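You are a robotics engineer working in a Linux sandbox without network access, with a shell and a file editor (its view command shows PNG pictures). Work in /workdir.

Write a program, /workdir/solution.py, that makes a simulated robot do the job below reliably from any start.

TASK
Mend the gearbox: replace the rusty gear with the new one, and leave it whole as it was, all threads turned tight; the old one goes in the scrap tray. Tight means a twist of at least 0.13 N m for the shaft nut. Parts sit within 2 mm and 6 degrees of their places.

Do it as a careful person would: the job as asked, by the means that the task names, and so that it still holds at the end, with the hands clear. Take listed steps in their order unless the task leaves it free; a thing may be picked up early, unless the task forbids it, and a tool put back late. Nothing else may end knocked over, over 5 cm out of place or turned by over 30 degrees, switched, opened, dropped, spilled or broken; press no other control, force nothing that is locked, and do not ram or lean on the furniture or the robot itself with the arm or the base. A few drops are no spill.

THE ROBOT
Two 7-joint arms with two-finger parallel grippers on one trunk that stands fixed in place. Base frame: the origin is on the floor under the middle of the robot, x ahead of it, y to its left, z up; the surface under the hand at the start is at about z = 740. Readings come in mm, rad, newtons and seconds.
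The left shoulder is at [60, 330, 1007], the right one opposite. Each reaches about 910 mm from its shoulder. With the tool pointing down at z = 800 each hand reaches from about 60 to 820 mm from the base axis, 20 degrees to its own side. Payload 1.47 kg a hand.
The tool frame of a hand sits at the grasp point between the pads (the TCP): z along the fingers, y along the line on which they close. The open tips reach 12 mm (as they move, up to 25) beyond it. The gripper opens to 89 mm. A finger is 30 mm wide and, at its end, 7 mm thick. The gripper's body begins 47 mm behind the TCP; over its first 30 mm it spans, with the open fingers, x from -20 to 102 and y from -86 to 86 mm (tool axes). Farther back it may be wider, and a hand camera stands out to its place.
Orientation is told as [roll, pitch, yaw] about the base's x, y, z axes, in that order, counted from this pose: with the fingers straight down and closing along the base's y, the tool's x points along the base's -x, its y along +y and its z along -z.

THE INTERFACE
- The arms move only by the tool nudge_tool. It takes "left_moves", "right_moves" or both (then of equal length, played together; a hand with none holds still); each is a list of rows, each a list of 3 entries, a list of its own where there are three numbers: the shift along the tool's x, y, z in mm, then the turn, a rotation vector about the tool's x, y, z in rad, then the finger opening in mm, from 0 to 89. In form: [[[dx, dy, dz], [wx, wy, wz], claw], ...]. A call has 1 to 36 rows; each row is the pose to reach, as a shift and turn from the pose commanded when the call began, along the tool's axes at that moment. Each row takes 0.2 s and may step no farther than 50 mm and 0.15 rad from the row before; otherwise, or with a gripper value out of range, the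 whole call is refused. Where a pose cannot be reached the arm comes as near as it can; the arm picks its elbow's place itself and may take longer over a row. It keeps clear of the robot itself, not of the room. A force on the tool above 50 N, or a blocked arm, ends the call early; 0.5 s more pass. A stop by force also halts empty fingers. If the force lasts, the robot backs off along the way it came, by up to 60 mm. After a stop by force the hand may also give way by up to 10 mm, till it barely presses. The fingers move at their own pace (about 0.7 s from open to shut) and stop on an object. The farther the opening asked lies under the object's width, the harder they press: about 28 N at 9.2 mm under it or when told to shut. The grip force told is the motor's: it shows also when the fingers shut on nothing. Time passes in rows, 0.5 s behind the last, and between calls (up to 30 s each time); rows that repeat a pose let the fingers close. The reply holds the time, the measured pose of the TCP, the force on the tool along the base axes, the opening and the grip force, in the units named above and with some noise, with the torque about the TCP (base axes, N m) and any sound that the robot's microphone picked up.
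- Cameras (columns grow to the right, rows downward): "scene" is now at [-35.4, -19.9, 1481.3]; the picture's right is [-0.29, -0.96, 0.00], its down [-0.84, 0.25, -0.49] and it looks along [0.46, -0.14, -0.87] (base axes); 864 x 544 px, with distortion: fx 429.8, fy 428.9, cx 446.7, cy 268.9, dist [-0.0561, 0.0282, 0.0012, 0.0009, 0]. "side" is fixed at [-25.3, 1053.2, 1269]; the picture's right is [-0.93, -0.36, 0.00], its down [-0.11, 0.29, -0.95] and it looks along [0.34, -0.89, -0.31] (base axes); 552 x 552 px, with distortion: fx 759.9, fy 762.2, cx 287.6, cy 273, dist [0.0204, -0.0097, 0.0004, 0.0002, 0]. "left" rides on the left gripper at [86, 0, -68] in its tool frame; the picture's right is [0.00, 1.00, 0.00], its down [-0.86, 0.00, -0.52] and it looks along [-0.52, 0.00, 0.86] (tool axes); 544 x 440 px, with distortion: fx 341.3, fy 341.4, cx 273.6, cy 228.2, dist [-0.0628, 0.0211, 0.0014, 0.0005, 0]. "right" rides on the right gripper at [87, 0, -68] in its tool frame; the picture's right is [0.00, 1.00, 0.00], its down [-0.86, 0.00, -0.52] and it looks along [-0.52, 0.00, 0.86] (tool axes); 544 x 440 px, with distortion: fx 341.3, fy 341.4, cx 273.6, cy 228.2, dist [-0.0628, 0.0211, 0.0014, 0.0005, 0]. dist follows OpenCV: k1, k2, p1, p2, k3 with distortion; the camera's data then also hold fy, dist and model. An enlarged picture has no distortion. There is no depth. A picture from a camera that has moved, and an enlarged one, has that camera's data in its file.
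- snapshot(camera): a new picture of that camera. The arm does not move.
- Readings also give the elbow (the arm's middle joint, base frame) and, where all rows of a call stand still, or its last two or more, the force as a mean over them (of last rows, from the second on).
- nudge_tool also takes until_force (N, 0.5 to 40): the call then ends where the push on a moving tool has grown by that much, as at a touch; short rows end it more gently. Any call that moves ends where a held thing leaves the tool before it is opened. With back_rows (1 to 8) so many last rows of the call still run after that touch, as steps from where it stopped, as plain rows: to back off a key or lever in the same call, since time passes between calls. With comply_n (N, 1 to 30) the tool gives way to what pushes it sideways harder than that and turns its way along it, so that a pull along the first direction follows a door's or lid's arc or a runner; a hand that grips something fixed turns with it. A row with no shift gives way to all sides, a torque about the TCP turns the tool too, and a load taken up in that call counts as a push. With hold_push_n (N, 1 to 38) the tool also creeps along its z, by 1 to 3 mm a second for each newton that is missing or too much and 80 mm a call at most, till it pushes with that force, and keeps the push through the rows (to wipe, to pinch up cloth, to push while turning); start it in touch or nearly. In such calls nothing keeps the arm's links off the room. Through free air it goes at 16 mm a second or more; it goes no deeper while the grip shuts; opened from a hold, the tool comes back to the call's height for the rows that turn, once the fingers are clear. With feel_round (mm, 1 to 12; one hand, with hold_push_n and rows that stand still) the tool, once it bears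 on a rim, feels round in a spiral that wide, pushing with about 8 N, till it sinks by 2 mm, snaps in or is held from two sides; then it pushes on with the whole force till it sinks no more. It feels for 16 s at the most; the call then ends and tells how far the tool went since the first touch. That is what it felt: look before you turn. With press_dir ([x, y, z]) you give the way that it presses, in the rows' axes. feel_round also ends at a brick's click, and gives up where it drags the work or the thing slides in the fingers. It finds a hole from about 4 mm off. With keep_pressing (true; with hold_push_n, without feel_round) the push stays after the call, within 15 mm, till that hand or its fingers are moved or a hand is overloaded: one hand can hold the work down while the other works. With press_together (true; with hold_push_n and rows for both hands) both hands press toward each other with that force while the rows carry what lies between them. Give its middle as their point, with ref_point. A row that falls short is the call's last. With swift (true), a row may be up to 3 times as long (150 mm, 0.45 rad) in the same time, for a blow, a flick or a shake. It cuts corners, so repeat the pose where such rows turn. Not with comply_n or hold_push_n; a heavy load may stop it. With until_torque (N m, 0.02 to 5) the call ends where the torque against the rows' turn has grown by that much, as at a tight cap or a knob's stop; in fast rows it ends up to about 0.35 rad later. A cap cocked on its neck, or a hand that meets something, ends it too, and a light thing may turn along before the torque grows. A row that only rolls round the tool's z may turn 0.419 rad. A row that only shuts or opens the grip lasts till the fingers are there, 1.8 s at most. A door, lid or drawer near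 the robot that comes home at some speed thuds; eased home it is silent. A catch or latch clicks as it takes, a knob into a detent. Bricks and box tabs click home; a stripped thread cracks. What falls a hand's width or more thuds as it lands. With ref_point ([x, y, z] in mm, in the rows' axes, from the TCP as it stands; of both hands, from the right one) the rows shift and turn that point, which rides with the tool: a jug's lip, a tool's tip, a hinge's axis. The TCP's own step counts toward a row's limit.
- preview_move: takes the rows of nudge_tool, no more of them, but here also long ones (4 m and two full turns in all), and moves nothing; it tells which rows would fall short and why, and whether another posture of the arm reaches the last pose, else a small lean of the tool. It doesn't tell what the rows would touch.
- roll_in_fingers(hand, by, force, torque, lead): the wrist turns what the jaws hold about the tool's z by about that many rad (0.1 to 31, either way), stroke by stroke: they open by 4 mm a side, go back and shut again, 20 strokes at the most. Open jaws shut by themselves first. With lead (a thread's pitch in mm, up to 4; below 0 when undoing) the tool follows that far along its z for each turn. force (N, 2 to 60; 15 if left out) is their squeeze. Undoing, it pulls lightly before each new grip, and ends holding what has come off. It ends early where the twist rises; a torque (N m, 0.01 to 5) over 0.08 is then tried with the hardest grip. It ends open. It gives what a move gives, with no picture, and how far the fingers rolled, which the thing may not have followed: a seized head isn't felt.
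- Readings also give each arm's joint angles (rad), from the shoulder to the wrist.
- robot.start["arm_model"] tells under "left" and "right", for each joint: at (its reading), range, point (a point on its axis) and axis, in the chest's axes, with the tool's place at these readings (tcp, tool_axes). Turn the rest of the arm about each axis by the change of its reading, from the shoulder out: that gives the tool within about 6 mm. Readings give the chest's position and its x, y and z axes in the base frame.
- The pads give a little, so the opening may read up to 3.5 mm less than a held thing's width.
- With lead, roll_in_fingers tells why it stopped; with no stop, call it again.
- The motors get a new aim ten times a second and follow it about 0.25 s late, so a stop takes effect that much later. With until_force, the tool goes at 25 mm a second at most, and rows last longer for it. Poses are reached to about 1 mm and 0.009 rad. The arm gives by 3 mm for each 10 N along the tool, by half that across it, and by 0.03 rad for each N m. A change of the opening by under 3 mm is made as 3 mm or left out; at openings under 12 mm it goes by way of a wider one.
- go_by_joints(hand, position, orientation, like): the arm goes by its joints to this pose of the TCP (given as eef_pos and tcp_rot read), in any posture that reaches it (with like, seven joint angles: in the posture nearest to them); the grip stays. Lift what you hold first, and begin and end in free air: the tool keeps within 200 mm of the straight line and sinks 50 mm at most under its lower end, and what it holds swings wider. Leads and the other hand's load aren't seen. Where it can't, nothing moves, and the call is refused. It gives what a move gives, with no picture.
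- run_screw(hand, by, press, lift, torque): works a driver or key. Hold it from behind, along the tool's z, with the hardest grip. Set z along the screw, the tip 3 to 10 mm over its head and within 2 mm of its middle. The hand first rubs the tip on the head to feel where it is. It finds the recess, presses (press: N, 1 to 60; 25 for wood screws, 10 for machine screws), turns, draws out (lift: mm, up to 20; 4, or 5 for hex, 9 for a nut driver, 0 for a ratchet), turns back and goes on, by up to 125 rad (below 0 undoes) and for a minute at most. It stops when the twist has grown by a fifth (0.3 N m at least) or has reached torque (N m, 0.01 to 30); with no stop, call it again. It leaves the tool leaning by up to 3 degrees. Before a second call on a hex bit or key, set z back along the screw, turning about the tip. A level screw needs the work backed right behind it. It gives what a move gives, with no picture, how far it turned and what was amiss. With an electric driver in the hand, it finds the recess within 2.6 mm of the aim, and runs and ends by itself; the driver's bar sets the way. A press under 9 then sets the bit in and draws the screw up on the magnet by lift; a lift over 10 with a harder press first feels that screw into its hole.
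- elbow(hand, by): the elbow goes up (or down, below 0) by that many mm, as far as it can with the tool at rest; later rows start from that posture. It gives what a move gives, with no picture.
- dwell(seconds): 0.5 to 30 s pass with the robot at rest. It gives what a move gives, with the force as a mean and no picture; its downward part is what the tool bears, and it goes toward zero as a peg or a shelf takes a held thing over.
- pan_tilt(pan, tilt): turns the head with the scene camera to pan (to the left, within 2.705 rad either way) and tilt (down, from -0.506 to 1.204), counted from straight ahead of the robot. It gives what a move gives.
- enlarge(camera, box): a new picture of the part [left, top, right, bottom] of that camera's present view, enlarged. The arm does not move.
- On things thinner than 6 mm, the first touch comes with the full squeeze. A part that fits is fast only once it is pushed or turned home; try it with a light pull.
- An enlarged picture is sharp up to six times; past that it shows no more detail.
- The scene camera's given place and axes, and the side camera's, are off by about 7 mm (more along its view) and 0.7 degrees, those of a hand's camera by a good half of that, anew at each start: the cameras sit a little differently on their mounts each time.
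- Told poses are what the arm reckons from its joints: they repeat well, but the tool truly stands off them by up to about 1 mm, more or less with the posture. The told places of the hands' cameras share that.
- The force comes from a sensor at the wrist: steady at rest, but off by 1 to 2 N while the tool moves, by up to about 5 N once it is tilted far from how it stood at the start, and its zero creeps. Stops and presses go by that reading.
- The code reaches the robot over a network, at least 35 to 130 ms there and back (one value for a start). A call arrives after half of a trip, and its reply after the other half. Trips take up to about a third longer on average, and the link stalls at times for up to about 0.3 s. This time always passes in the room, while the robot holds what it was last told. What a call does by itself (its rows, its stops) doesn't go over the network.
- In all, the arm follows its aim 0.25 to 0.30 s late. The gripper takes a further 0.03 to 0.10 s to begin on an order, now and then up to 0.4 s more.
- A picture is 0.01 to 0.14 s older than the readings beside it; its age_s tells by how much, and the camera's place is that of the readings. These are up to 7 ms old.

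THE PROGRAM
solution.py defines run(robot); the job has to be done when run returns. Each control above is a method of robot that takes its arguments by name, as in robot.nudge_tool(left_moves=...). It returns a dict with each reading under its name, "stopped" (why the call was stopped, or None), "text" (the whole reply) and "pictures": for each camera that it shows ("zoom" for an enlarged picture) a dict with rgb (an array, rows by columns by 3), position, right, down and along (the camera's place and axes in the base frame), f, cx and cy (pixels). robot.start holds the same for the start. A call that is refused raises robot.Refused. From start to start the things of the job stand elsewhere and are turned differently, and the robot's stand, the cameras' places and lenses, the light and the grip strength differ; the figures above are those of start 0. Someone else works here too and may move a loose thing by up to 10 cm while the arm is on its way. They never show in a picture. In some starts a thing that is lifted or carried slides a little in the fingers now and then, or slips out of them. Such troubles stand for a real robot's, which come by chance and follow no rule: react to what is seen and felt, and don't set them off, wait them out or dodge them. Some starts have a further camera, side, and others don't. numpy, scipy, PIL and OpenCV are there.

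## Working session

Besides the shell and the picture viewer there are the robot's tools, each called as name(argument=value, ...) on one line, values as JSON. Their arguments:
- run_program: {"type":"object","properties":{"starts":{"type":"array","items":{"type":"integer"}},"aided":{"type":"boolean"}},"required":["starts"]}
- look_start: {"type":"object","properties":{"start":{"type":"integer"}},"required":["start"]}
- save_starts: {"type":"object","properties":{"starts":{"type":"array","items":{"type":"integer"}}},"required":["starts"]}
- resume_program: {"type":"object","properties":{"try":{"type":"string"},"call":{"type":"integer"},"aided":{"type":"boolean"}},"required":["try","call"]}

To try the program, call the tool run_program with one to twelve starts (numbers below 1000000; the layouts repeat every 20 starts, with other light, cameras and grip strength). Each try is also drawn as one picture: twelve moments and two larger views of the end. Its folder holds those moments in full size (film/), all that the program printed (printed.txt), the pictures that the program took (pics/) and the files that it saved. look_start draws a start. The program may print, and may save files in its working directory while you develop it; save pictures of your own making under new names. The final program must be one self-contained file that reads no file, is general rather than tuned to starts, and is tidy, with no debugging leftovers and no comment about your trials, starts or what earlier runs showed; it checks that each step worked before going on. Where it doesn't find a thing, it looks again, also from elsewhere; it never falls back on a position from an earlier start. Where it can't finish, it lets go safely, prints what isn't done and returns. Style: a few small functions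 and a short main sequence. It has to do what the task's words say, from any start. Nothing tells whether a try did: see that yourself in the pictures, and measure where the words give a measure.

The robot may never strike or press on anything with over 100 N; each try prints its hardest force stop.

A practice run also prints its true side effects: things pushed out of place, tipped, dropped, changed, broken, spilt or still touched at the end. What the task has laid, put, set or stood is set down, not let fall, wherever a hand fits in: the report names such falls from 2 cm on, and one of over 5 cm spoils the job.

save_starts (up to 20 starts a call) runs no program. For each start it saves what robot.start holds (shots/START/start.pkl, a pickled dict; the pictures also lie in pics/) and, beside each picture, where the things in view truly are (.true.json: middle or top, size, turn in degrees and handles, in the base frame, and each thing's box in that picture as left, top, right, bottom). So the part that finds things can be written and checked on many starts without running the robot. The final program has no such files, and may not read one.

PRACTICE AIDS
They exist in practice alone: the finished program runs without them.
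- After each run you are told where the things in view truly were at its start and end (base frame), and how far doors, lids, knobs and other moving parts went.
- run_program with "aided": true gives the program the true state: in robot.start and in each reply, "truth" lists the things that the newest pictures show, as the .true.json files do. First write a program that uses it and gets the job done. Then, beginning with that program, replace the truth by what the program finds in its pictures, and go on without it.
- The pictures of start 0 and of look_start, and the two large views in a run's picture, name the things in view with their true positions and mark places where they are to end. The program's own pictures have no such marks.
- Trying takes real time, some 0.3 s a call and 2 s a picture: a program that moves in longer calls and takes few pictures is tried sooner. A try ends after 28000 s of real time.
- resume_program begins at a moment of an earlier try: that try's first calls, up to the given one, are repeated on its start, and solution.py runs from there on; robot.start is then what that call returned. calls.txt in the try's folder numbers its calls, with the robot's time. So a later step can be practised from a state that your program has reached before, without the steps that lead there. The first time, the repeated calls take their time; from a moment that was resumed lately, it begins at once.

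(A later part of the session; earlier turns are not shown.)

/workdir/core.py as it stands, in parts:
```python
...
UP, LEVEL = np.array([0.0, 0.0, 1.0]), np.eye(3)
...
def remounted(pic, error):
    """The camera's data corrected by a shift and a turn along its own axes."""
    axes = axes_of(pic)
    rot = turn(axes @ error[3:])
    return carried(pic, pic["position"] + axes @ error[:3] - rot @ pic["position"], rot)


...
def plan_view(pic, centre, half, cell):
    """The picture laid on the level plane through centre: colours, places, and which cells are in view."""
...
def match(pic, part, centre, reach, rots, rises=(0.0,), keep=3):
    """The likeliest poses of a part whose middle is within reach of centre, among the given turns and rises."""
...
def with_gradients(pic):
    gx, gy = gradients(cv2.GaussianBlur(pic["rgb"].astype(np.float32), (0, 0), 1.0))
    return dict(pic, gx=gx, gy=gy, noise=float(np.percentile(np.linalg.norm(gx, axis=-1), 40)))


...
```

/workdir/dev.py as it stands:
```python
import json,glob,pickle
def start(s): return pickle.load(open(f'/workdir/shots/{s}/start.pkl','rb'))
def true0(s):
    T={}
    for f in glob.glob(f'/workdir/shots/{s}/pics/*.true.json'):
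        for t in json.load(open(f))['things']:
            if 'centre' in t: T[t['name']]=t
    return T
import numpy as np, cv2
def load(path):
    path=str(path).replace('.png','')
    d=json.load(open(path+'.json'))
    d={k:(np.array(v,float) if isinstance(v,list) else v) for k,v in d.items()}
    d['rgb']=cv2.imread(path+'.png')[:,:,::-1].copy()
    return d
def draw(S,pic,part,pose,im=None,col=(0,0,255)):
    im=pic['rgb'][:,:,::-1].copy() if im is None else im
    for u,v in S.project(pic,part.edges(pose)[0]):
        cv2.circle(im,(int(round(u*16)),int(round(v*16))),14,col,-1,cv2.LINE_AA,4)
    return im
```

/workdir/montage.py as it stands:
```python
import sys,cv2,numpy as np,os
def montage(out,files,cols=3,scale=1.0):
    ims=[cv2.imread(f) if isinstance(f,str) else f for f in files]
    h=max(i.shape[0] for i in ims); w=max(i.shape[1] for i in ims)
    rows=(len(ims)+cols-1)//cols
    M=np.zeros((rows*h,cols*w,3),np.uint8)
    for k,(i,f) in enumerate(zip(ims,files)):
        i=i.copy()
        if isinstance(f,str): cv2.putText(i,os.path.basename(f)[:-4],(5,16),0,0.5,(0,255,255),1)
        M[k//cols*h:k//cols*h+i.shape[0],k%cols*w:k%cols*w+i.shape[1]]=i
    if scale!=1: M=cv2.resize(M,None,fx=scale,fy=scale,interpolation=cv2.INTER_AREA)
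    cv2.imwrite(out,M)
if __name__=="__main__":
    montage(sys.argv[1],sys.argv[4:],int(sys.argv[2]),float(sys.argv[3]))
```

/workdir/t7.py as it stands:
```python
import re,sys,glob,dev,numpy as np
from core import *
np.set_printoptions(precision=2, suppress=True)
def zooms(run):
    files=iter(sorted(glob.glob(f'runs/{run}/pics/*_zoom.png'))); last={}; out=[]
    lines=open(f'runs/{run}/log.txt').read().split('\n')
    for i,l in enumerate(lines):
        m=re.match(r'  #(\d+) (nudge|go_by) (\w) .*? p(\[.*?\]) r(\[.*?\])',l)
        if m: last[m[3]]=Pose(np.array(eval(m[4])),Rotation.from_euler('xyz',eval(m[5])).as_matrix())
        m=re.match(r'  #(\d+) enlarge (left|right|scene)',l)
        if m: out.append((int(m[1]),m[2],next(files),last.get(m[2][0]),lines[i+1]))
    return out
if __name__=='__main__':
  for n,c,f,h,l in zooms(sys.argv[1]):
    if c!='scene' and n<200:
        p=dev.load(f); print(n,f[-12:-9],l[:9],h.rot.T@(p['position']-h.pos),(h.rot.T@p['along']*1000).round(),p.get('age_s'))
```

run_program(starts=[25,29,30,33,35,38,2,3], aided=true)

```text
start 25: the program ran to its end; ended at 601 s after 359 calls; force stops 0; side effects: none; picture: runs/016_start25/film.png
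truly, at the start (base frame, mm): new gear middle [395.0, 452.0, 766.0], turned -90.0 degrees; blue-ringed gear middle [465.0, 69.0, 799.0], turned -90.0 degrees; yellow-ringed gear middle [465.0, 69.0, 812.0], turned -90.0 degrees; red-ringed gear middle [465.0, 69.0, 825.0], turned -90.0 degrees; bridge plate middle [465.0, 90.0, 836.0], turned -90.0 degrees; shaft nut middle [465.0, 69.0, 848.0], turned -90.0 degrees; rusty gear middle [465.0, 69.0, 786.0], turned -90.0 degrees; scrap tray top [373.0, -216.0, 744.0], turned -72.0 degrees; spare gear board middle [355.0, 372.0, 752.0], turned -90.0 degrees; scrap tray middle [373.0, -216.0, 757.0], turned -72.0 degrees; gearbox case middle [465.0, 90.0, 796.0], turned -90.0 degrees; yellow wiping cloth middle [594.0, 391.0, 756.0], its own corners [[553.0, 428.0, 741.0], [639.0, 398.0, 741.0], [536.0, 336.0, 766.0], [487.0, 430.0, 742.0]], 32% lying open
truly, at the end (base frame, mm): new gear middle [465.0, 69.0, 786.0], turned 106.0 degrees; blue-ringed gear middle [465.0, 69.0, 799.0], turned -91.0 degrees; yellow-ringed gear middle [465.0, 69.0, 812.0], turned -91.0 degrees; red-ringed gear middle [465.0, 69.0, 825.0], turned -45.0 degrees; bridge plate middle [465.0, 91.0, 836.0], turned -91.0 degrees; shaft nut middle [465.0, 69.0, 848.0], turned 62.0 degrees; rusty gear middle [374.0, -219.0, 750.0], turned -28.0 degrees; scrap tray top [373.0, -216.0, 744.0], turned -72.0 degrees; spare gear board middle [355.0, 372.0, 752.0], turned -90.0 degrees
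Setback: the shaft nut has left the fingers
Setback: the bridge plate has left the fingers
Setback: the new gear has left the fingers
Setback: the yellow-ringed gear has left the fingers
Setback: the left hand fell short
Setback: the red-ringed gear has left the fingers
Setback: the bridge plate has left the fingers
Setback: the shaft nut has left the fingers

start 29: the program ran to its end; ended at 710 s after 412 calls; force stops 0; side effects: gb nut on the floor; picture: runs/016_start29/film.png
truly, at the start (base frame, mm): new gear middle [403.0, 289.0, 766.0], turned -84.0 degrees; blue-ringed gear middle [465.0, -81.0, 799.0], turned -90.0 degrees; yellow-ringed gear middle [465.0, -81.0, 812.0], turned -90.0 degrees; red-ringed gear middle [465.0, -81.0, 825.0], turned -90.0 degrees; bridge plate middle [465.0, -60.0, 836.0], turned -90.0 degrees; shaft nut middle [465.0, -81.0, 848.0], turned -90.0 degrees; rusty gear middle [465.0, -81.0, 786.0], turned -90.0 degrees; scrap tray top [346.0, -311.0, 744.0], turned -94.0 degrees; scrap tray middle [346.0, -311.0, 757.0], turned -94.0 degrees; gearbox case middle [465.0, -60.0, 796.0], turned -90.0 degrees; spare gear board middle [372.0, 206.0, 752.0], turned -84.0 degrees; yellow wiping cloth middle [594.0, 241.0, 756.0], its own corners [[553.0, 278.0, 741.0], [639.0, 248.0, 741.0], [536.0, 186.0, 766.0], [487.0, 280.0, 742.0]], 32% lying open; gearbox leaflet middle [725.0, -50.0, 873.0], turned -90.0 degrees
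truly, at the end (base frame, mm): new gear middle [403.0, 289.0, 766.0], turned -84.0 degrees; blue-ringed gear middle [465.0, -81.0, 799.0], turned -90.0 degrees; yellow-ringed gear middle [465.0, -81.0, 812.0], turned -90.0 degrees; red-ringed gear middle [465.0, -81.0, 825.0], turned -90.0 degrees; bridge plate middle [465.0, -60.0, 836.0], turned -90.0 degrees; shaft nut middle [277.0, -654.0, 10.0], turned -99.0 degrees; rusty gear middle [465.0, -81.0, 787.0], turned -90.0 degrees; scrap tray top [346.0, -311.0, 744.0], turned -94.0 degrees; scrap tray middle [346.0, -311.0, 757.0], turned -94.0 degrees
Setback: the shaft nut has left the fingers
Setback: the shaft nut was not found
Setback: the shaft nut was not found
Setback: the shaft nut was not found
Setback: the shaft nut was not found
Setback: the shaft nut was not found
Setback: the shaft nut was not found
Setback: the shaft nut was not found
Giving up: too many setbacks. Not done: lay the shaft nut aside, lay the bridge plate aside, lay the red-ringed gear aside, lay the yellow-ringed gear aside, lay the blue-ringed gear aside, put the rusty gear in the scrap tray, fit the new gear, fit the blue-ringed gear, fit the yellow-ringed gear, fit the red-ringed gear, fit the bridge plate, tighten the nut, take the hands away.

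start 30: the program ran to its end; ended at 334 s after 227 calls; force stops 0; side effects: gb worn is still touched; picture: runs/016_start30/film.png
truly, at the start (base frame, mm): new gear middle [365.0, 276.0, 766.0], turned -89.0 degrees; blue-ringed gear middle [415.0, -131.0, 799.0], turned -90.0 degrees; yellow-ringed gear middle [415.0, -131.0, 812.0], turned -90.0 degrees; red-ringed gear middle [415.0, -131.0, 825.0], turned -90.0 degrees; bridge plate middle [415.0, -110.0, 836.0], turned -90.0 degrees; shaft nut middle [415.0, -131.0, 848.0], turned -90.0 degrees; rusty gear middle [415.0, -131.0, 786.0], turned -90.0 degrees; scrap tray top [311.0, -380.0, 744.0], turned -92.0 degrees; scrap tray middle [311.0, -380.0, 757.0], turned -92.0 degrees; gearbox case middle [415.0, -110.0, 796.0], turned -90.0 degrees; spare gear board middle [327.0, 195.0, 752.0], turned -89.0 degrees; cloth tote middle [650.0, -485.0, 786.0], turned -90.0 degrees; yellow wiping cloth middle [544.0, 191.0, 756.0], its own corners [[504.0, 228.0, 741.0], [590.0, 198.0, 741.0], [486.0, 136.0, 766.0], [437.0, 230.0, 742.0]], 32% lying open; gearbox leaflet middle [683.0, -84.0, 873.0], turned -91.0 degrees
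truly, at the end (base frame, mm): new gear middle [365.0, 276.0, 766.0], turned -89.0 degrees; blue-ringed gear middle [290.0, 114.0, 758.0], turned -90.0 degrees; yellow-ringed gear middle [286.0, -178.0, 746.0], turned -90.0 degrees; red-ringed gear middle [275.0, -51.0, 746.0], turned 154.0 degrees; bridge plate middle [354.0, 146.0, 756.0], turned -90.0 degrees; shaft nut middle [299.0, -113.0, 747.0], turned 59.0 degrees; rusty gear middle [264.0, -124.0, 831.0], turned -107.0 degrees; scrap tray top [311.0, -380.0, 744.0], turned -92.0 degrees; gearbox case middle [415.0, -110.0, 796.0], turned -90.0 degrees; scrap tray middle [311.0, -380.0, 757.0], turned -92.0 degrees; spare gear board middle [327.0, 195.0, 752.0], turned -89.0 degrees; gearbox leaflet middle [683.0, -84.0, 873.0], turned -91.0 degrees; white wiping cloth middle [528.0, 421.0, 763.0], its own corners [[542.0, 330.0, 741.0], [554.0, 415.0, 741.0], [535.0, 505.0, 741.0], [525.0, 348.0, 749.0]], 18% lying open; yellow wiping cloth middle [544.0, 191.0, 756.0], its own corners [[504.0, 228.0, 741.0], [590.0, 198.0, 741.0], [486.0, 136.0, 766.0], [437.0, 230.0, 742.0]], 32% lying open
Setback: the shaft nut has left the fingers
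Setback: the bridge plate has left the fingers
Setback: the red-ringed gear has left the fingers
Setback: the rusty gear has left the fingers
Setback: the right hand fell short
Setback: the right hand fell short
Setback: the right hand fell short
Setback: the right hand fell short
Setback: the right hand fell short
Setback: the right hand fell short
Setback: the right hand fell short
Giving up: too many setbacks. Not done: put the rusty gear in the scrap tray, fit the new gear, fit the blue-ringed gear, fit the yellow-ringed gear, fit the red-ringed gear, fit the bridge plate, tighten the nut, take the hands away.
Setback: the right hand fell short
Setback: the right hand fell short
Setback: the right hand fell short
Setback: the right hand fell short
Setback: the right hand fell short
Setback: the right hand fell short
Setback: the right hand fell short
Setback: the right hand fell short
The hands could not be taken away.

start 33: the program ran to its end; ended at 560 s after 340 calls; force stops 0; side effects: none; picture: runs/016_start33/film.png
truly, at the start (base frame, mm): new gear middle [365.0, 345.0, 766.0], turned -86.0 degrees; blue-ringed gear middle [415.0, -31.0, 799.0], turned -90.0 degrees; yellow-ringed gear middle [415.0, -31.0, 812.0], turned -90.0 degrees; red-ringed gear middle [415.0, -31.0, 825.0], turned -90.0 degrees; bridge plate middle [415.0, -10.0, 836.0], turned -90.0 degrees; shaft nut middle [415.0, -31.0, 848.0], turned -90.0 degrees; rusty gear middle [415.0, -31.0, 786.0], turned -90.0 degrees; scrap tray top [329.0, -249.0, 744.0], turned -115.0 degrees; spare gear board middle [331.0, 263.0, 752.0], turned -86.0 degrees; gearbox case middle [415.0, -10.0, 796.0], turned -90.0 degrees; scrap tray middle [329.0, -249.0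, 757.0], turned -115.0 degrees; yellow wiping cloth middle [544.0, 291.0, 756.0], its own corners [[504.0, 328.0, 741.0], [590.0, 298.0, 741.0], [486.0, 236.0, 766.0], [437.0, 330.0, 742.0]], 32% lying open
truly, at the end (base frame, mm): new gear middle [415.0, -31.0, 787.0], turned -138.0 degrees; blue-ringed gear middle [415.0, -31.0, 799.0], turned -92.0 degrees; yellow-ringed gear middle [415.0, -31.0, 812.0], turned 179.0 degrees; red-ringed gear middle [415.0, -30.0, 825.0], turned -136.0 degrees; bridge plate middle [320.0, -75.0, 753.0], turned -105.0 degrees; shaft nut middle [218.0, 23.0, 747.0], turned -60.0 degrees; rusty gear middle [330.0, -248.0, 750.0], turned -70.0 degrees; scrap tray top [329.0, -249.0, 744.0], turned -115.0 degrees; white wiping cloth middle [528.0, 521.0, 763.0], its own corners [[542.0, 430.0, 741.0], [554.0, 515.0, 741.0], [535.0, 605.0, 741.0], [525.0, 448.0, 749.0]], 18% lying open; spare gear board middle [331.0, 263.0, 752.0], turned -86.0 degrees; scrap tray middle [329.0, -249.0, 757.0], turned -115.0 degrees
Setback: the shaft nut has left the fingers
Setback: the fingers met something on the way to the shaft nut
Setback: the yellow-ringed gear has left the fingers
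Setback: the new gear has left the fingers
Setback: the yellow-ringed gear has left the fingers
Setback: the red-ringed gear has left the fingers
Setback: the bridge plate has left the fingers
Setback: the left hand fell short
Setback: the fingers did not close on the bridge plate
Setback: the left hand fell short
Setback: the left hand fell short
Setback: the fingers met something on the way to the bridge plate
Setback: the fingers did not close on the bridge plate
Setback: the fingers did not close on the bridge plate
Giving up: too many setbacks. Not done: fit the bridge plate, tighten the nut, take the hands away.

start 35: the program ran to its end; ended at 880 s after 514 calls; force stops 0; side effects: none; picture: runs/016_start35/film.png
truly, at the start (base frame, mm): new gear middle [360.0, 127.0, 766.0], turned -89.0 degrees; blue-ringed gear middle [415.0, -231.0, 799.0], turned -90.0 degrees; yellow-ringed gear middle [415.0, -231.0, 812.0], turned -90.0 degrees; red-ringed gear middle [415.0, -231.0, 825.0], turned -90.0 degrees; bridge plate middle [415.0, -210.0, 836.0], turned -90.0 degrees; shaft nut middle [415.0, -231.0, 848.0], turned -90.0 degrees; rusty gear middle [415.0, -231.0, 786.0], turned -90.0 degrees; scrap tray top [349.0, -509.0, 744.0], turned -76.0 degrees; scrap tray middle [349.0, -509.0, 757.0], turned -76.0 degrees; cloth tote middle [650.0, -585.0, 786.0], turned -90.0 degrees; gearbox case middle [415.0, -210.0, 796.0], turned -90.0 degrees; spare gear board middle [320.0, 47.0, 752.0], turned -89.0 degrees
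truly, at the end (base frame, mm): new gear middle [415.0, -231.0, 786.0], turned -90.0 degrees; blue-ringed gear middle [415.0, -231.0, 799.0], turned -91.0 degrees; yellow-ringed gear middle [415.0, -231.0, 812.0], turned -77.0 degrees; red-ringed gear middle [415.0, -232.0, 825.0], turned -172.0 degrees; bridge plate middle [415.0, -211.0, 836.0], turned -91.0 degrees; shaft nut middle [415.0, -231.0, 848.0], turned 175.0 degrees; rusty gear middle [349.0, -507.0, 750.0], turned -120.0 degrees; scrap tray top [349.0, -509.0, 744.0], turned -76.0 degrees; scrap tray middle [349.0, -509.0, 757.0], turned -76.0 degrees
Setback: the shaft nut has left the fingers
Setback: the bridge plate has left the fingers
Setback: the yellow-ringed gear has left the fingers
Setback: the new gear has left the fingers
Setback: the blue-ringed gear has left the fingers
Setback: the red-ringed gear has left the fingers
Setback: the fingers met something on the way to the red-ringed gear
Setback: the red-ringed gear did not come to rest where it should
Setback: the red-ringed gear did not come to rest where it should
Setback: the red-ringed gear did not come to rest where it should
Setback: the red-ringed gear did not come to rest where it should
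Setback: the red-ringed gear did not come to rest where it should
Setback: the shaft nut has left the fingers
Setback: the shaft nut was not found
Setback: the shaft nut was not found

start 38: the program ran to its end; ended at 230 s after 115 calls; force stops 0; side effects: none; picture: runs/016_start38/film.png
truly, at the start (base frame, mm): new gear middle [349.0, 485.0, 766.0], turned -83.0 degrees; blue-ringed gear middle [415.0, 69.0, 799.0], turned -90.0 degrees; yellow-ringed gear middle [415.0, 69.0, 812.0], turned -90.0 degrees; red-ringed gear middle [415.0, 69.0, 825.0], turned -90.0 degrees; bridge plate middle [415.0, 90.0, 836.0], turned -90.0 degrees; shaft nut middle [415.0, 69.0, 848.0], turned -90.0 degrees; rusty gear middle [415.0, 69.0, 786.0], turned -90.0 degrees; scrap tray top [304.0, -224.0, 744.0], turned -68.0 degrees; gearbox case middle [415.0, 90.0, 796.0], turned -90.0 degrees; spare gear board middle [319.0, 400.0, 752.0], turned -83.0 degrees; yellow wiping cloth middle [544.0, 391.0, 756.0], its own corners [[503.0, 428.0, 741.0], [589.0, 398.0, 741.0], [486.0, 336.0, 766.0], [437.0, 430.0, 742.0]], 32% lying open; scrap tray middle [304.0, -224.0, 757.0], turned -68.0 degrees; gearbox leaflet middle [703.0, 110.0, 873.0], turned -90.0 degrees
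truly, at the end (base frame, mm): new gear middle [349.0, 485.0, 766.0], turned -83.0 degrees; blue-ringed gear middle [415.0, 69.0, 799.0], turned -90.0 degrees; yellow-ringed gear middle [415.0, 69.0, 812.0], turned -90.0 degrees; red-ringed gear middle [415.0, 69.0, 825.0], turned -90.0 degrees; bridge plate middle [415.0, 90.0, 836.0], turned -90.0 degrees; shaft nut middle [364.0, 80.0, 761.0], turned -15.0 degrees; rusty gear middle [415.0, 69.0, 787.0], turned -90.0 degrees; scrap tray top [304.0, -224.0, 744.0], turned -68.0 degrees; spare gear board middle [319.0, 400.0, 752.0], turned -83.0 degrees; white wiping cloth middle [528.0, 621.0, 763.0], its own corners [[542.0, 531.0, 741.0], [553.0, 615.0, 741.0], [535.0, 705.0, 741.0], [524.0, 548.0, 749.0]], 18% lying open; yellow wiping cloth middle [544.0, 391.0, 756.0], its own corners [[503.0, 428.0, 741.0], [589.0, 398.0, 741.0], [486.0, 336.0, 766.0], [437.0, 430.0, 742.0]], 32% lying open
Setback: the shaft nut has left the fingers
Setback: the fingers did not close on the shaft nut
Setback: the fingers did not close on the shaft nut
Setback: the fingers did not close on the shaft nut
Setback: the fingers did not close on the shaft nut
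Setback: the fingers did not close on the shaft nut
Setback: the fingers did not close on the shaft nut
Setback: the fingers did not close on the shaft nut
Giving up: too many setbacks. Not done: lay the shaft nut aside, lay the bridge plate aside, lay the red-ringed gear aside, lay the yellow-ringed gear aside, lay the blue-ringed gear aside, put the rusty gear in the scrap tray, fit the new gear, fit the blue-ringed gear, fit the yellow-ringed gear, fit the red-ringed gear, fit the bridge plate, tighten the nut, take the hands away.

start 2: the program ran to its end; ended at 648 s after 400 calls; force stops 0; side effects: none; picture: runs/016_start2/film.png
truly, at the start (base frame, mm): new gear middle [524.0, 339.0, 766.0], turned -93.0 degrees; blue-ringed gear middle [565.0, -81.0, 799.0], turned -90.0 degrees; yellow-ringed gear middle [565.0, -81.0, 812.0], turned -90.0 degrees; red-ringed gear middle [565.0, -81.0, 825.0], turned -90.0 degrees; bridge plate middle [565.0, -60.0, 836.0], turned -90.0 degrees; shaft nut middle [565.0, -81.0, 848.0], turned -90.0 degrees; rusty gear middle [565.0, -81.0, 786.0], turned -90.0 degrees; scrap tray top [480.0, -338.0, 744.0], turned -106.0 degrees; scrap tray middle [480.0, -338.0, 757.0], turned -106.0 degrees; spare gear board middle [480.0, 261.0, 752.0], turned -93.0 degrees; gearbox case middle [565.0, -60.0, 796.0], turned -90.0 degrees
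truly, at the end (base frame, mm): new gear middle [565.0, -81.0, 787.0], turned -139.0 degrees; blue-ringed gear middle [565.0, -81.0, 799.0], turned -61.0 degrees; yellow-ringed gear middle [565.0, -81.0, 812.0], turned -90.0 degrees; red-ringed gear middle [565.0, -81.0, 825.0], turned -169.0 degrees; bridge plate middle [565.0, -60.0, 836.0], turned -90.0 degrees; shaft nut middle [512.0, -71.0, 761.0], turned -129.0 degrees; rusty gear middle [481.0, -335.0, 750.0], turned -152.0 degrees; scrap tray top [480.0, -338.0, 744.0], turned -106.0 degrees; scrap tray middle [480.0, -338.0, 757.0], turned -106.0 degrees
Setback: the shaft nut has left the fingers
Setback: the blue-ringed gear has left the fingers
Setback: the fingers did not close on the new gear
Setback: the new gear has left the fingers
Setback: the blue-ringed gear has left the fingers
Setback: the red-ringed gear has left the fingers
Setback: the shaft nut has left the fingers
Setback: the fingers did not close on the shaft nut
Setback: the fingers did not close on the shaft nut
Setback: the fingers did not close on the shaft nut
Setback: the fingers did not close on the shaft nut
Setback: the fingers did not close on the shaft nut
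Setback: the fingers did not close on the shaft nut
Setback: the fingers did not close on the shaft nut
Giving up: too many setbacks. Not done: tighten the nut, take the hands away.

start 3: the program ran to its end; ended at 753 s after 478 calls; force stops 0; side effects: none; picture: runs/016_start3/film.png
truly, at the start (base frame, mm): new gear middle [524.0, 304.0, 766.0], turned -93.0 degrees; blue-ringed gear middle [565.0, -81.0, 799.0], turned -90.0 degrees; yellow-ringed gear middle [565.0, -81.0, 812.0], turned -90.0 degrees; red-ringed gear middle [565.0, -81.0, 825.0], turned -90.0 degrees; bridge plate middle [565.0, -60.0, 836.0], turned -90.0 degrees; shaft nut middle [565.0, -81.0, 848.0], turned -90.0 degrees; rusty gear middle [565.0, -81.0, 786.0], turned -90.0 degrees; scrap tray top [491.0, -305.0, 744.0], turned -64.0 degrees; spare gear board middle [479.0, 227.0, 752.0], turned -93.0 degrees; gearbox case middle [565.0, -60.0, 796.0], turned -90.0 degrees; scrap tray middle [491.0, -305.0, 757.0], turned -64.0 degrees; yellow wiping cloth middle [694.0, 241.0, 756.0], its own corners [[653.0, 278.0, 741.0], [739.0, 248.0, 741.0], [636.0, 186.0, 766.0], [587.0, 280.0, 742.0]], 32% lying open
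truly, at the end (base frame, mm): new gear middle [565.0, -81.0, 786.0], turned -74.0 degrees; blue-ringed gear middle [565.0, -81.0, 799.0], turned -90.0 degrees; yellow-ringed gear middle [565.0, -81.0, 812.0], turned -91.0 degrees; red-ringed gear middle [565.0, -81.0, 825.0], turned -78.0 degrees; bridge plate middle [566.0, -60.0, 836.0], turned -90.0 degrees; shaft nut middle [565.0, -81.0, 848.0], turned 122.0 degrees; rusty gear middle [490.0, -303.0, 750.0], turned -109.0 degrees; scrap tray top [491.0, -305.0, 744.0], turned -64.0 degrees
Setback: the shaft nut has left the fingers
Setback: the bridge plate has left the fingers
Setback: the red-ringed gear has left the fingers
Setback: the rusty gear has left the fingers
Setback: the rusty gear has left the fingers
Setback: the rusty gear has left the fingers
Setback: the rusty gear has left the fingers
Setback: the fingers met something on the way to the rusty gear
Setback: the new gear has left the fingers
Setback: the red-ringed gear has left the fingers
Setback: the shaft nut has left the fingers
```

```bash
cd /workdir && ./rep 016_start30; n=$(grep -n "fell short" runs/016_start30/log.txt | head -1 | cut -d: -f1); ./lg 016_start30 | sed -n "$((n-16)),$((n+6))p" | cut -c1-420 | grep -v "dwell\|enlarge\|snapshot"; for s in 25 33; do echo == $s; ./lg 016_start$s | grep -B4 "fell short" | cut -c1-420 | grep -v "dwell\|enlarge\|snapshot"; done
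```

```text
== 016_start30 STEP put the rusty gear in the scrap tray
  inj shaft nut -> rel -73 -8 21 tilt 0 guesses 0 line 88
  inj bridge plate -> rel -122 64 4 tilt 0 guesses 0 line 125
  inj red-ringed gear -> rel -92 30 14 tilt 18 guesses 1 line 160
  inj rusty gear -> rel -13 -50 35 tilt 28 guesses 8 line 237
     MISHAP the right hand fell short 290
     MISHAP the right hand fell short 295
     MISHAP the right hand fell short 300
     MISHAP the right hand fell short 305
     MISHAP the right hand fell short 310
     MISHAP the right hand fell short 315
     MISHAP the right hand fell short 320
     MISHAP the right hand fell short 325
     MISHAP the right hand fell short 330
     MISHAP the right hand fell short 335
     MISHAP the right hand fell short 340
     MISHAP the right hand fell short 345
     MISHAP the right hand fell short 350
     MISHAP the right hand fell short 355
     MISHAP the right hand fell short 360
guess rusty gear 4 []
guess rusty gear 75 [(array([ 401., -161.,  777.]), 28, 0.52)]
  #177 nudge r 3  t294.0 p[401.4,-108.8,894.1] r[0.004,0.0,1.576] F[-0.4,0.3,-0.1] T[-0.03,-0.06,0.0] o56.7 j7 1.766 
look rusty gear [ 400.976 -161.024  776.48 ] 5.8 28.2 0.57 [0.27 0.2 ]
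plan 5.3 back 2.7 yaw -92 tilt 17 dip 45 [ -0.      0.    -21.005]
  #180 nudge r 26  t301.3 p[399.8,-170.9,810.9] r[0.023,0.295,-1.6] F[-0.2,-0.2,0.4] T[0.01,-0.05,0.0] o54.0 j7 -1.738 
  #181 nudge r 4 {'force': 6.0} t302.7 p[401.3,-167.8,798.4] r[0.03,0.293,-1.604] F[-0.7,-2.4,4.1] T[-0.07,-0.15,-0.07] o54.3 j7 -1.745 
  #182 nudge r 1  t303.7 p[397.2,-167.2,799.8] r[0.031,0.288,-1.6] F[-11.3,-3.0,13.7] T[-0.18,-0.06,-0.22] o45.9 j7 -1.737 
  #183 nudge r 10  t306.4 p[399.6,-167.0,894.6] r[0.03,0.29,-1.602] F[-0.1,0.1,-0.7] T[-0.03,-0.01,0.0] o41.6 j7 -1.604 
      TRUE rusty gear [402.0, -160.0, 868.0] -112.0 30
spot rusty gear [ 242.372 -121.706  739.859]
  #185 nudge r 8  t308.4 p[263.9,-142.2,852.7] r[0.003,0.707,-1.578] F[-0.1,-0.1,-0.9] T[0.0,-0.01,-0.01] o41.6 j7 -2.094  right hand out of reach, approached as far as the arm can: row 6 (row 6: the arm would meet the robot's body; short by 31.0 mm and 0.07 rad)
      TRUE rusty gear [265.0, -124.0, 831.0] -107.0 7
MISHAP the right hand fell short
  #186 nudge r 1  t309.2 p[264.0,-142.1,852.5] r[0.003,0.705,-1.578] F[-0.5,0.2,-0.8] T[-0.04,-0.06,-0.04] o41.6 j7 -2.094 
spot rusty gear [ 234.372 -113.706  739.859]
  #188 nudge r 4  t310.1 p[264.0,-142.1,852.5] r[0.003,0.705,-1.578] F[-0.5,0.0,-0.9] T[-0.04,-0.06,-0.04] o41.6 j7 -2.094  right hand out of reach, approached as far as the arm can: row 1 (row 1: the arm would meet the robot's body; short by 19.0 mm and 0.035 rad)
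MISHAP the right hand fell short
  #189 nudge r 1  t311.0 p[263.9,-142.0,853.2] r[0.003,0.705,-1.578] F[-0.2,-0.1,-0.5] T[-0.06,-0.02,-0.02] o41.6 j7 -2.091 
== 25
  #224 nudge l 2 {'hold_push_n': 8, 'feel_round': 4} t370.4 p[463.6,67.4,827.7] r[-0.014,-0.002,1.541] F[12.4,-1.6,4.5] T[-0.05,-0.05,-0.02] o52.8 j7 -1.312  the left tool went since the first touch: [-1.1, -0.1, -1.7]
      TRUE yellow-ringed gear [465.0, 69.0, 813.0] -93.0 1
gap2 [-0.419  0.231 -2.871]
  #225 nudge l 2  t372.0 p[454.9,67.2,846.4] r[0.002,-0.012,1.529] F[0.2,0.5,-0.5] T[-0.06,0.04,0.0] o64.4 j7 -1.262 
MISHAP the left hand fell short
== 33
plan 25.7 back 22.3 yaw 179 tilt 28 dip 45 [  0.      0.    -36.879]
  #294 nudge l 18  t472.4 p[346.9,0.3,793.2] r[-0.042,0.492,3.119] F[-0.1,-0.2,0.4] T[0.01,0.0,0.0] o83.5 j7 1.969 
  #295 nudge l 3 {'force': 6.0} t473.6 p[352.3,0.4,783.7] r[-0.04,0.492,3.119] F[-0.1,-0.5,0.1] T[-0.04,-0.06,-0.01] o83.5 j7 2.004 
  #296 nudge l 1  t474.8 p[349.4,-8.2,788.6] r[-0.016,0.497,3.112] F[-3.3,-11.0,5.2] T[-0.36,-0.09,-0.3] o62.4 j7 2.011 
MISHAP the left hand fell short
--
plan 28.7 back 25.0 yaw 0 tilt 15 dip 30 [ -0.     -0.    -39.619]
  #310 nudge l 16  t503.1 p[356.5,-2.2,795.6] r[0.035,-0.258,-0.011] F[0.0,0.0,0.7] T[-0.02,0.01,-0.01] o84.2 j7 -1.754 
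  #311 nudge l 3 {'force': 6.0} t504.3 p[359.0,-3.3,786.2] r[0.03,-0.262,-0.012] F[-1.5,-0.6,2.7] T[-0.06,-0.11,-0.02] o84.6 j7 -1.728 
  #312 nudge l 1  t505.5 p[357.8,-10.8,793.0] r[0.005,-0.263,-0.023] F[-6.2,-8.0,11.3] T[-0.42,-0.09,-0.22] o61.2 j7 -1.754 
MISHAP the left hand fell short
  #313 nudge l 2  t507.1 p[353.4,-2.1,808.2] r[0.033,-0.253,-0.011] F[0.2,-0.4,-0.3] T[0.05,0.03,0.02] o73.3 j7 -1.796 
MISHAP the left hand fell short
```

```bash
cd /workdir && ./lg 016_start25 | grep -B12 "fell short" | cut -c1-200 | grep -v "dwell\|enlarge\|snapshot" | head -8; grep -h "^gap" runs/01[56]*/log.txt | tr -d '[]' | awk '$1=="gap" && $4>2.5 || $1=="gap2"' | tr '\n' ';'; grep -h "^gap " runs/01[56]*/log.txt | wc -l; ./rep 016_start35;  n=$(grep -n "did not come to rest" runs/016_start35/log.txt | head -1 | cut -d: -f1); ./lg 016_start35 | sed -n "$((n-13)),$((n+42))p" | cut -c1-170 | grep -v "dwell\|enlarge\|snapshot" | awk '!/nudge/ || /force/'
```

```text
hold yellow-ringed gear [  1.665  -0.06  -11.643] [ 1.024 -0.789 -0.854] [0.1 0.3 0.3] 0.82
  #222 nudge l 4  t349.9 p[464.3,67.6,859.5] r[0.0,-0.002,1.571] F[0.0,0.6,-2.2] T[-0.08,-0.01,0.0] o52.8 j7 -1.274 
      TRUE yellow-ringed gear [465.0, 69.0, 842.0] -90.0 0
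  #223 nudge l 13 {'force': 5.0} t351.8 p[464.5,67.2,853.1] r[-0.002,0.0,1.571] F[-0.1,0.4,-2.0] T[-0.06,-0.02,0.0] o52.8 j7 -1.285 row 7  force
      TRUE yellow-ringed gear [465.0, 69.0, 836.0] -90.0 1
gap [ 0.481  0.031 22.529]
  #224 nudge l 2 {'hold_push_n': 8, 'feel_round': 4} t370.4 p[463.6,67.4,827.7] r[-0.014,-0.002,1.541] F[12.4,-1.6,4.5] T[-0.05,-0.05,-0.02] o52.8 j7 -1.312  the left tool went since the first touch: 
      TRUE yellow-ringed gear [465.0, 69.0, 813.0] -93.0 1
gap -0.063 -0.02  35.925;gap2 -0.663  0.58  -1.775;gap  0.033  0.136 48.907;gap2 -0.667  0.236 -1.093;gap  0.188  0.631 22.996;gap2  0.088  0.431 -0.404;gap -0.121  0.36   5.946;gap  0.198 -0.499 21.825;gap2 0.398 0.801 0.825;gap  0.475 -0.09  35.636;gap2 -0.325  0.51  -1.164;gap  0.481  0.031 22.529;gap2 -0.419  0.231 -2.871;gap  0.167 -0.473 10.093;gap2 -0.433  0.427 -0.907;gap  0.059 -0.428 22.135;gap2  0.459 -0.828 -3.065;gap  0.192  0.107 23.574;gap2 -0.408  0.307 -0.426;52
== 016_start35 STEP take the hands away
  inj shaft nut -> rel -86 33 10 tilt 97 guesses 0 line 88
  inj bridge plate -> rel -23 86 28 tilt 32 guesses 1 line 126
  inj yellow-ringed gear -> rel -86 51 16 tilt 25 guesses 2 line 188
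  inj new gear -> rel -36 222 24 tilt 17 guesses 0 line 273
  inj blue-ringed gear -> rel -206 4 6 tilt 180 guesses 1 line 313
     gap2 [-0.408  0.307 -0.426] 408
  inj red-ringed gear -> rel 2 -59 39 tilt 149 guesses 6 line 428
     MISHAP the fingers met something on the way to the red-ringed gear 457
     MISHAP the red-ringed gear did not come to rest where it should 476
     MISHAP the red-ringed gear did not come to rest where it should 485
     MISHAP the red-ringed gear did not come to rest where it should 494
     MISHAP the red-ringed gear did not come to rest where it should 503
     MISHAP the red-ringed gear did not come to rest where it should 511
  inj shaft nut -> rel -207 28 7 tilt 0 guesses 39 line 583
     MISHAP the shaft nut was not found 630
     MISHAP the shaft nut was not found 677
look red-ringed gear [ 417.162 -267.284  780.406] -93.8 30.4 0.6 [-0.02 -0.11]
plan 4.1 back 0.0 yaw 92 tilt 1 dip 30 [  8.     -0.    -15.935]
  #306 nudge r 4 {'force': 6.0} t491.2 p[417.6,-275.0,796.0] r[0.019,0.005,1.606] F[-0.3,-0.3,0.0] T[0.03,-0.06,0.01] o69.2 j7 0.784 
      TRUE red-ringed gear [417.0, -269.0, 877.0] 50.0 107
spot red-ringed gear [278.672  23.154 751.958]
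      TRUE red-ringed gear [280.0, 22.0, 777.0] -113.0 131
  #311 nudge r 5 {'force': 3.0} t501.7 p[278.6,37.4,790.9] r[-0.005,-0.447,-1.567] F[0.1,0.3,-2.3] T[-0.06,0.0,0.0] o56.4 j7 -1.037 row 2  force
      TRUE red-ringed gear [279.0, 22.0, 777.0] -113.0 134
MISHAP the red-ringed gear did not come to rest where it should
      TRUE red-ringed gear [279.0, 22.0, 821.0] -113.0 134
spot red-ringed gear [ 290.672 -200.846  739.958]
      TRUE red-ringed gear [291.0, -202.0, 765.0] -112.0 134
  #315 nudge r 5 {'force': 3.0} t507.4 p[290.1,-186.8,777.0] r[0.0,-0.454,-1.569] F[0.4,0.4,-2.4] T[-0.08,0.05,-0.01] o55.9 j7 -1.361 row 2  force
      TRUE red-ringed gear [291.0, -202.0, 764.0] -112.0 136
MISHAP the red-ringed gear did not come to rest where it should
      TRUE red-ringed gear [291.0, -202.0, 864.0] -112.0 137
spot red-ringed gear [278.672  23.154 751.958]
      TRUE red-ringed gear [281.0, 21.0, 776.0] -112.0 136
  #319 nudge r 5 {'force': 3.0} t513.1 p[279.5,36.7,789.0] r[0.005,-0.449,-1.571] F[0.2,0.4,-2.5] T[-0.08,0.02,-0.01] o55.9 j7 -1.019 row 2  force
      TRUE red-ringed gear [281.0, 21.0, 776.0] -111.0 138
MISHAP the red-ringed gear did not come to rest where it should
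      TRUE red-ringed gear [280.0, 21.0, 822.0] -111.0 138
spot red-ringed gear [ 290.672 -200.846  739.958]
      TRUE red-ringed gear [291.0, -203.0, 765.0] -111.0 138
  #323 nudge r 5 {'force': 3.0} t518.1 p[290.4,-187.2,775.7] r[0.0,-0.45,-1.567] F[0.4,0.4,-2.1] T[-0.06,0.07,-0.02] o55.9 j7 -1.335 row 2  force
      TRUE red-ringed gear [291.0, -203.0, 763.0] -110.0 141
MISHAP the red-ringed gear did not come to rest where it should
      TRUE red-ringed gear [291.0, -202.0, 864.0] -110.0 141
spot red-ringed gear [278.672  27.154 751.958]
      TRUE red-ringed gear [280.0, 27.0, 775.0] -110.0 141
  #327 nudge r 5 {'force': 3.0} t524.2 p[279.2,41.8,787.5] r[0.0,-0.45,-1.569] F[0.1,0.3,-2.6] T[-0.06,0.02,-0.01] o55.9 j7 -0.993 row 2  force
MISHAP the red-ringed gear did not come to rest where it should
      TRUE red-ringed gear [280.0, 26.0, 822.0] -110.0 142
spot red-ringed gear [ 290.672 -200.846  739.958]
      TRUE red-ringed gear [290.0, -203.0, 766.0] -110.0 142
  #331 nudge r 5 {'force': 3.0} t530.1 p[289.7,-187.4,774.3] r[0.0,-0.45,-1.567] F[0.3,0.4,-2.3] T[-0.06,0.04,0.0] o55.9 j7 -1.295 row 3  force
```

```bash
cd /workdir && ./lg 016_start35 | sed -n "583,720p" | grep  "guess\|look\|MISH" | cut -c1-110 | uniq -c; for s in 38 2; do ./rep 016_start$s | grep "nut ->"; ./lg 016_start$s | grep -A100 "shaft nut has left" | grep "^plan\|look shaft" | tail -14 | head -8| cut -c1-120; done; ./rep 016_start33 | tail -8; ./lg 016_start33 | grep "^plan\|look bridge" | tail -14 | cut -c1-120
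```

```text
      1 MISHAP the shaft nut has left the fingers
      1 look shaft nut [ 370.324 -201.894  746.672] -97.2 95.5 0.26 [0.1  0.46]
      1 guess shaft nut 51 [(array([ 476., -225.,  768.]), 105, 0.48)]
      1 look shaft nut [ 455.512 -212.308  768.594] -91.4 88.5 0.51 [-0.1  -0.09]
      1 guess shaft nut 66 []
      1 guess shaft nut 51 []
      1 guess shaft nut 150 []
      1 guess shaft nut 51 []
      1 guess shaft nut 66 []
      1 guess shaft nut 51 []
      1 guess shaft nut 150 []
      1 guess shaft nut 51 []
      1 guess shaft nut 51 [(array([563.,  66., 753.]), 93, 0.53)]
      1 look shaft nut [562.573  57.259 762.534] -156.9 110.9 0.31 [0.08 0.72]
      4 guess shaft nut 51 []
      1 MISHAP the shaft nut was not found
      1 look shaft nut [ 370.401 -200.493  753.297] -95.8 97.7 0.28 [0.1  0.45]
      1 guess shaft nut 51 [(array([ 475., -224.,  770.]), 106, 0.55)]
      1 look shaft nut [ 455.448 -212.628  769.222] -89.3 88.4 0.47 [-0.09 -0.09]
      1 guess shaft nut 66 []
      1 guess shaft nut 51 []
      1 guess shaft nut 150 []
      1 guess shaft nut 51 []
      1 guess shaft nut 66 []
      1 guess shaft nut 51 []
      1 guess shaft nut 150 []
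      1 guess shaft nut 51 []
      1 guess shaft nut 51 [(array([553.,  63., 753.]), 93, 0.44)]
      1 look shaft nut [572.878  62.988 764.37 ] -155.6 108.3 0.22 [0.08 0.73]
      4 guess shaft nut 51 []
      1 MISHAP the shaft nut was not found
      1 look shaft nut [ 370.24  -200.244  751.957] -97.0 96.5 0.31 [0.09 0.43]
      1 guess shaft nut 51 [(array([ 475., -223.,  771.]), 107, 0.54)]
      1 look shaft nut [ 455.495 -197.378  772.711] -89.8 88.8 0.39 [-0.1  -0.09]
      1 guess shaft nut 66 []
      1 guess shaft nut 51 []
      1 guess shaft nut 150 []
      1 guess shaft nut 51 []
      1 guess shaft nut 66 []
      1 guess shaft nut 51 []
      1 guess shaft nut 150 []
      1 guess shaft nut 51 []
      1 guess shaft nut 51 [(array([561.,  65., 755.]), 93, 0.48)]
      1 look shaft nut [563.092  60.523 764.499] -158.3 104.5 0.19 [0.08 0.73]
      1 look shaft nut [494.7    21.821 755.36 ] 101.4 91.2 0.39 [0.06 0.57]
  inj shaft nut -> rel -51 -15 21 tilt 180 guesses 0 line 88
look shaft nut [362.014  78.754 755.345] 86.1 169.7 0.67 [0.07 0.49]
plan 34.4 back 16.5 yaw -10 tilt 38 dip 135 [  0.      0.    -37.528]
look shaft nut [363.571  81.822 755.534] -88.9 172.7 0.75 [0.08 0.48]
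plan 44.1 back 21.4 yaw -170 tilt 44 dip 135 [  0.     -0.    -42.447]
look shaft nut [363.579  79.75  759.109] 85.8 178.4 0.78 [0.07 0.49]
plan 37.2 back 17.0 yaw 17 tilt 30 dip 150 [  0.     -0.    -38.004]
look shaft nut [363.642  80.552 757.607] 60.4 178.6 0.66 [0.07 0.48]
plan 41.6 back 18.4 yaw 16 tilt 30 dip 150 [  0.      0.    -39.415]
  inj shaft nut -> rel -62 -8 21 tilt 0 guesses 1 line 88
  inj shaft nut -> rel -53 -11 21 tilt 0 guesses 0 line 526
  inj shaft nut -> rel -92 -4 7 tilt 0 guesses 0 line 88
  inj shaft nut -> rel -109 -13 7 tilt 0 guesses 0 line 496
  inj shaft nut -> rel -188 -594 -730 tilt 92 guesses 98 line 88
look shaft nut [512.488 -70.42  762.456] 20.7 0.0 0.8 [-0.03  0.43]
plan 16.1 back 13.2 yaw -39 tilt 15 dip 15 [  0.     -0.    -34.214]
look shaft nut [512.435 -70.63  762.454] 20.6 0.0 0.77 [-0.02  0.43]
plan 16.4 back 13.3 yaw 141 tilt 15 dip 15 [ -0.     -0.    -34.251]
look shaft nut [512.545 -70.684 762.222] 20.5 0.0 0.78 [-0.02  0.43]
plan 16.8 back 13.9 yaw -159 tilt 15 dip 15 [  0.     -0.    -34.916]
look shaft nut [512.468 -70.293 762.291] 20.7 0.0 0.78 [-0.02  0.43]
plan 18.5 back 14.3 yaw 141 tilt 45 dip 45 [ -0.    -0.   -35.31]
  inj bridge plate -> rel -95 -65 13 tilt 90 guesses 1 line 450
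     MISHAP the left hand fell short 469
     MISHAP the fingers did not close on the bridge plate 480
     MISHAP the left hand fell short 491
     MISHAP the left hand fell short 493
     MISHAP the fingers met something on the way to the bridge plate 503
     MISHAP the fingers did not close on the bridge plate 514
     MISHAP the fingers did not close on the bridge plate 525
look bridge plate [277.962 -99.528 746.316] 85.0 0.0 0.85 [-0.26  0.05]
look bridge plate [328.994 -71.084 743.049] 74.9 0.0 0.35 [-0.17  0.09]
look bridge plate [369.27    1.841 750.98 ] -90.0 16.8 0.56 [-0.06  0.  ]
plan 25.7 back 22.3 yaw 179 tilt 28 dip 45 [  0.      0.    -36.879]
look bridge plate [369.181  -3.217 748.542] -90.1 18.0 0.57 [-0.06  0.  ]
plan 25.6 back 22.6 yaw 180 tilt 27 dip 45 [ -0.      0.    -37.254]
look bridge plate [369.124  -1.944 747.192] -90.1 15.3 0.57 [-0.06  0.01]
plan 28.7 back 25.0 yaw 0 tilt 15 dip 30 [ -0.     -0.    -39.619]
look bridge plate [369.072  -7.581 752.08 ] -89.9 17.4 0.56 [-0.06  0.01]
plan 16.3 back 8.6 yaw -1 tilt 28 dip 45 [  8.     -0.    -23.237]
look bridge plate [369.484 -10.79  747.136] 89.8 13.4 0.55 [-0.06  0.01]
plan 14.0 back 8.9 yaw 0 tilt 17 dip 30 [  8.      0.    -23.475]
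look bridge plate [369.522  -0.541 746.407] -90.1 12.5 0.6 [-0.06  0.01]
plan 31.6 back 25.0 yaw 179 tilt 33 dip 45 [  0.      0.    -39.615]
```

```bash
cd /workdir && cat t9.py | head -12; cat > t13.py <<'E'
from t7 import *
from montage import montage
import core
def mount(run,side):
    for l in open(f'runs/{run}/log.txt'):
        m=re.match(r'calibrated %s \[(.*?)\]'%side,l)
        if m: return np.array(m[1].split(),float)
def pics(run,sel):
    return [(z,with_gradients(remounted(dev.load(z[2]),mount(run,z[1])))) for z in zooms(run) if z[1]!='scene' and sel(z)]
if __name__=='__main__':
  P=pics('016_start35',lambda z:z[4].startswith('guess shaft'))[:2]
  g=np.array([415,-210,740.])
  ims=[]
  for z,p in P:
    print(z[2],p['position'])
  for h in (30,34,38):
    a=[plan_view(p,g+UP*h,105,0.45)[0] for z,p in P]
    ims.append(np.clip((a[0]+a[1])/2*1.3,0,255).astype(np.uint8)[::-1,::-1,::-1].copy())
  montage('mine/a3.png',ims,3,1.1)
E
python3 t13.py
```

```text
import dev, numpy as np, cv2
from core import *
from t7 import zooms
def mount(run,side):
    for l in open(f'runs/{run}/log.txt'):
        if l.startswith('calibrated '+side): m=np.array(l.split('[')[1].split(']')[0].split(),float)
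    return m
if __name__=='__main__':
    run='013_start15'
    z=[(f,h) for n,c,f,h,l in zooms(run) if c=='right' and l.startswith('guess')][:2]
    pics=[remounted(dev.load(f),mount(run,'right')) for f,h in z]
    ims=[]
runs/016_start35/pics/423_zoom.png [ 412.34 -120.91 1033.88]
runs/016_start35/pics/430_zoom.png [ 416.96 -294.98 1033.68]
```

View /workdir/mine/a3.png

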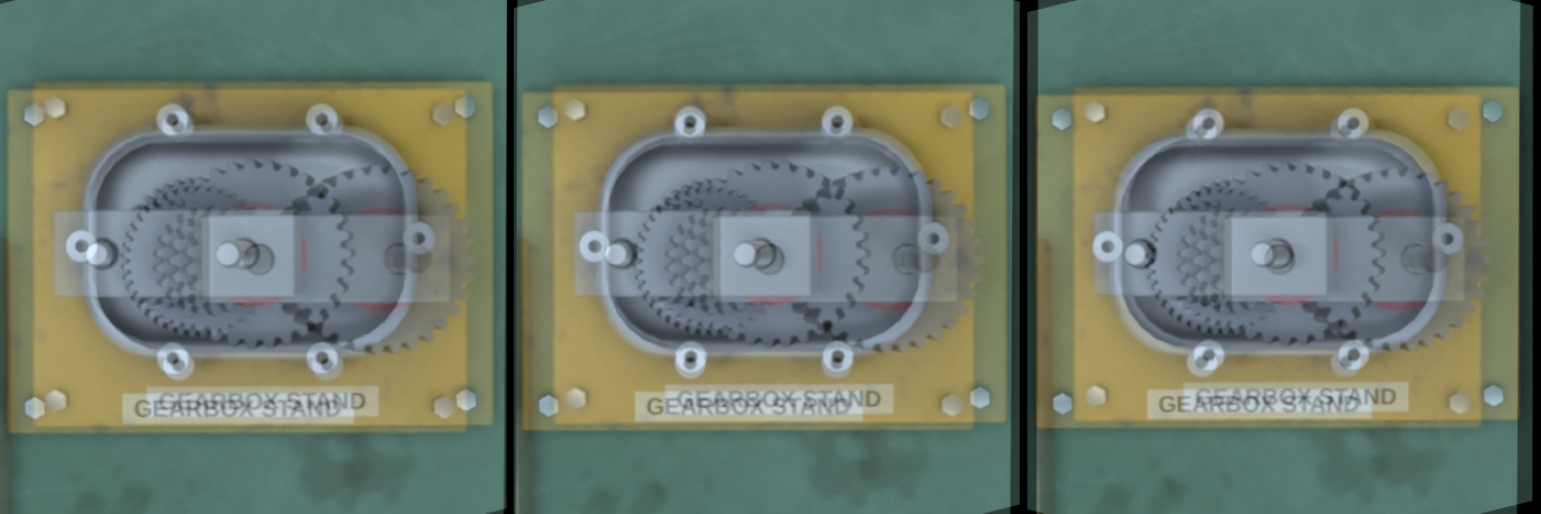

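```bash
cd /workdir && python3 - <<'E'
import dev
s=dev.start(0)
m=s['arm_model']['right']
print(m.keys() if isinstance(m,dict) else type(m))
for k,v in m.items():
    if k=='joints':
        for j in v: print(j)
    else: print(k,v)
for i in range(20):
    T=dev.true0(i); print(i,T['bridge plate']['centre'][:2],end='; ')
E
ls runs/016_start2/film | head -20
```

```text
dict_keys(['at', 'range', 'point', 'axis', 'slides', 'tcp', 'tool_axes'])
at [1.2521, -0.84334, -0.67841, 2.18271, -0.49079, 1.66487, -2.43316]
range [[-3.05433, 3.05433], [-2.02458, 2.05949], [-3.05433, 3.05433], [-0.05236, 3.15905], [-3.05433, 3.05433], [-1.65806, 3.10669], [-3.05433, 3.05433]]
point [[60.0, -330.0, 0.0], [60.0, -330.0, 0.0], [-8.6, -537.8, 194.8], [31.2, -522.3, 225.4], [308.8, -331.9, 325.6], [308.8, -331.9, 325.6], [366.4, -282.4, 228.6]]
axis [[0.0, 0.0, 1.0], [-0.9496, 0.3133, 0.0], [-0.234, -0.7093, 0.665], [-0.6086, 0.6403, 0.4687], [0.7551, 0.6489, 0.0939], [-0.6517, 0.7584, -0.0005], [0.0004, -0.0003, -1.0]]
slides [False, False, False, False, False, False, False]
tcp [366.5, -282.5, 78.8]
tool_axes [[-1.0, -0.0015, -0.0004], [-0.0015, 1.0, -0.0003], [0.0004, -0.0003, -1.0]]
0 [415.0, -110.0]; 1 [615.0, -10.0]; 2 [565.0, -60.0]; 3 [565.0, -60.0]; 4 [465.0, -60.0]; 5 [465.0, 90.0]; 6 [465.0, 40.0]; 7 [665.0, -60.0]; 8 [415.0, -10.0]; 9 [465.0, -60.0]; 10 [415.0, -110.0]; 11 [415.0, -110.0]; 12 [465.0, -60.0]; 13 [415.0, -10.0]; 14 [465.0, 140.0]; 15 [415.0, -210.0]; 16 [415.0, -110.0]; 17 [465.0, -160.0]; 18 [415.0, 90.0]; 19 [615.0, -60.0]; 00_0s.png
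01_17s.png
02_51s.png
03_100s.png
04_142s.png
05_178s.png
06_223s.png
07_292s.png
08_415s.png
09_488s.png
10_574s.png
11_648s.png
```

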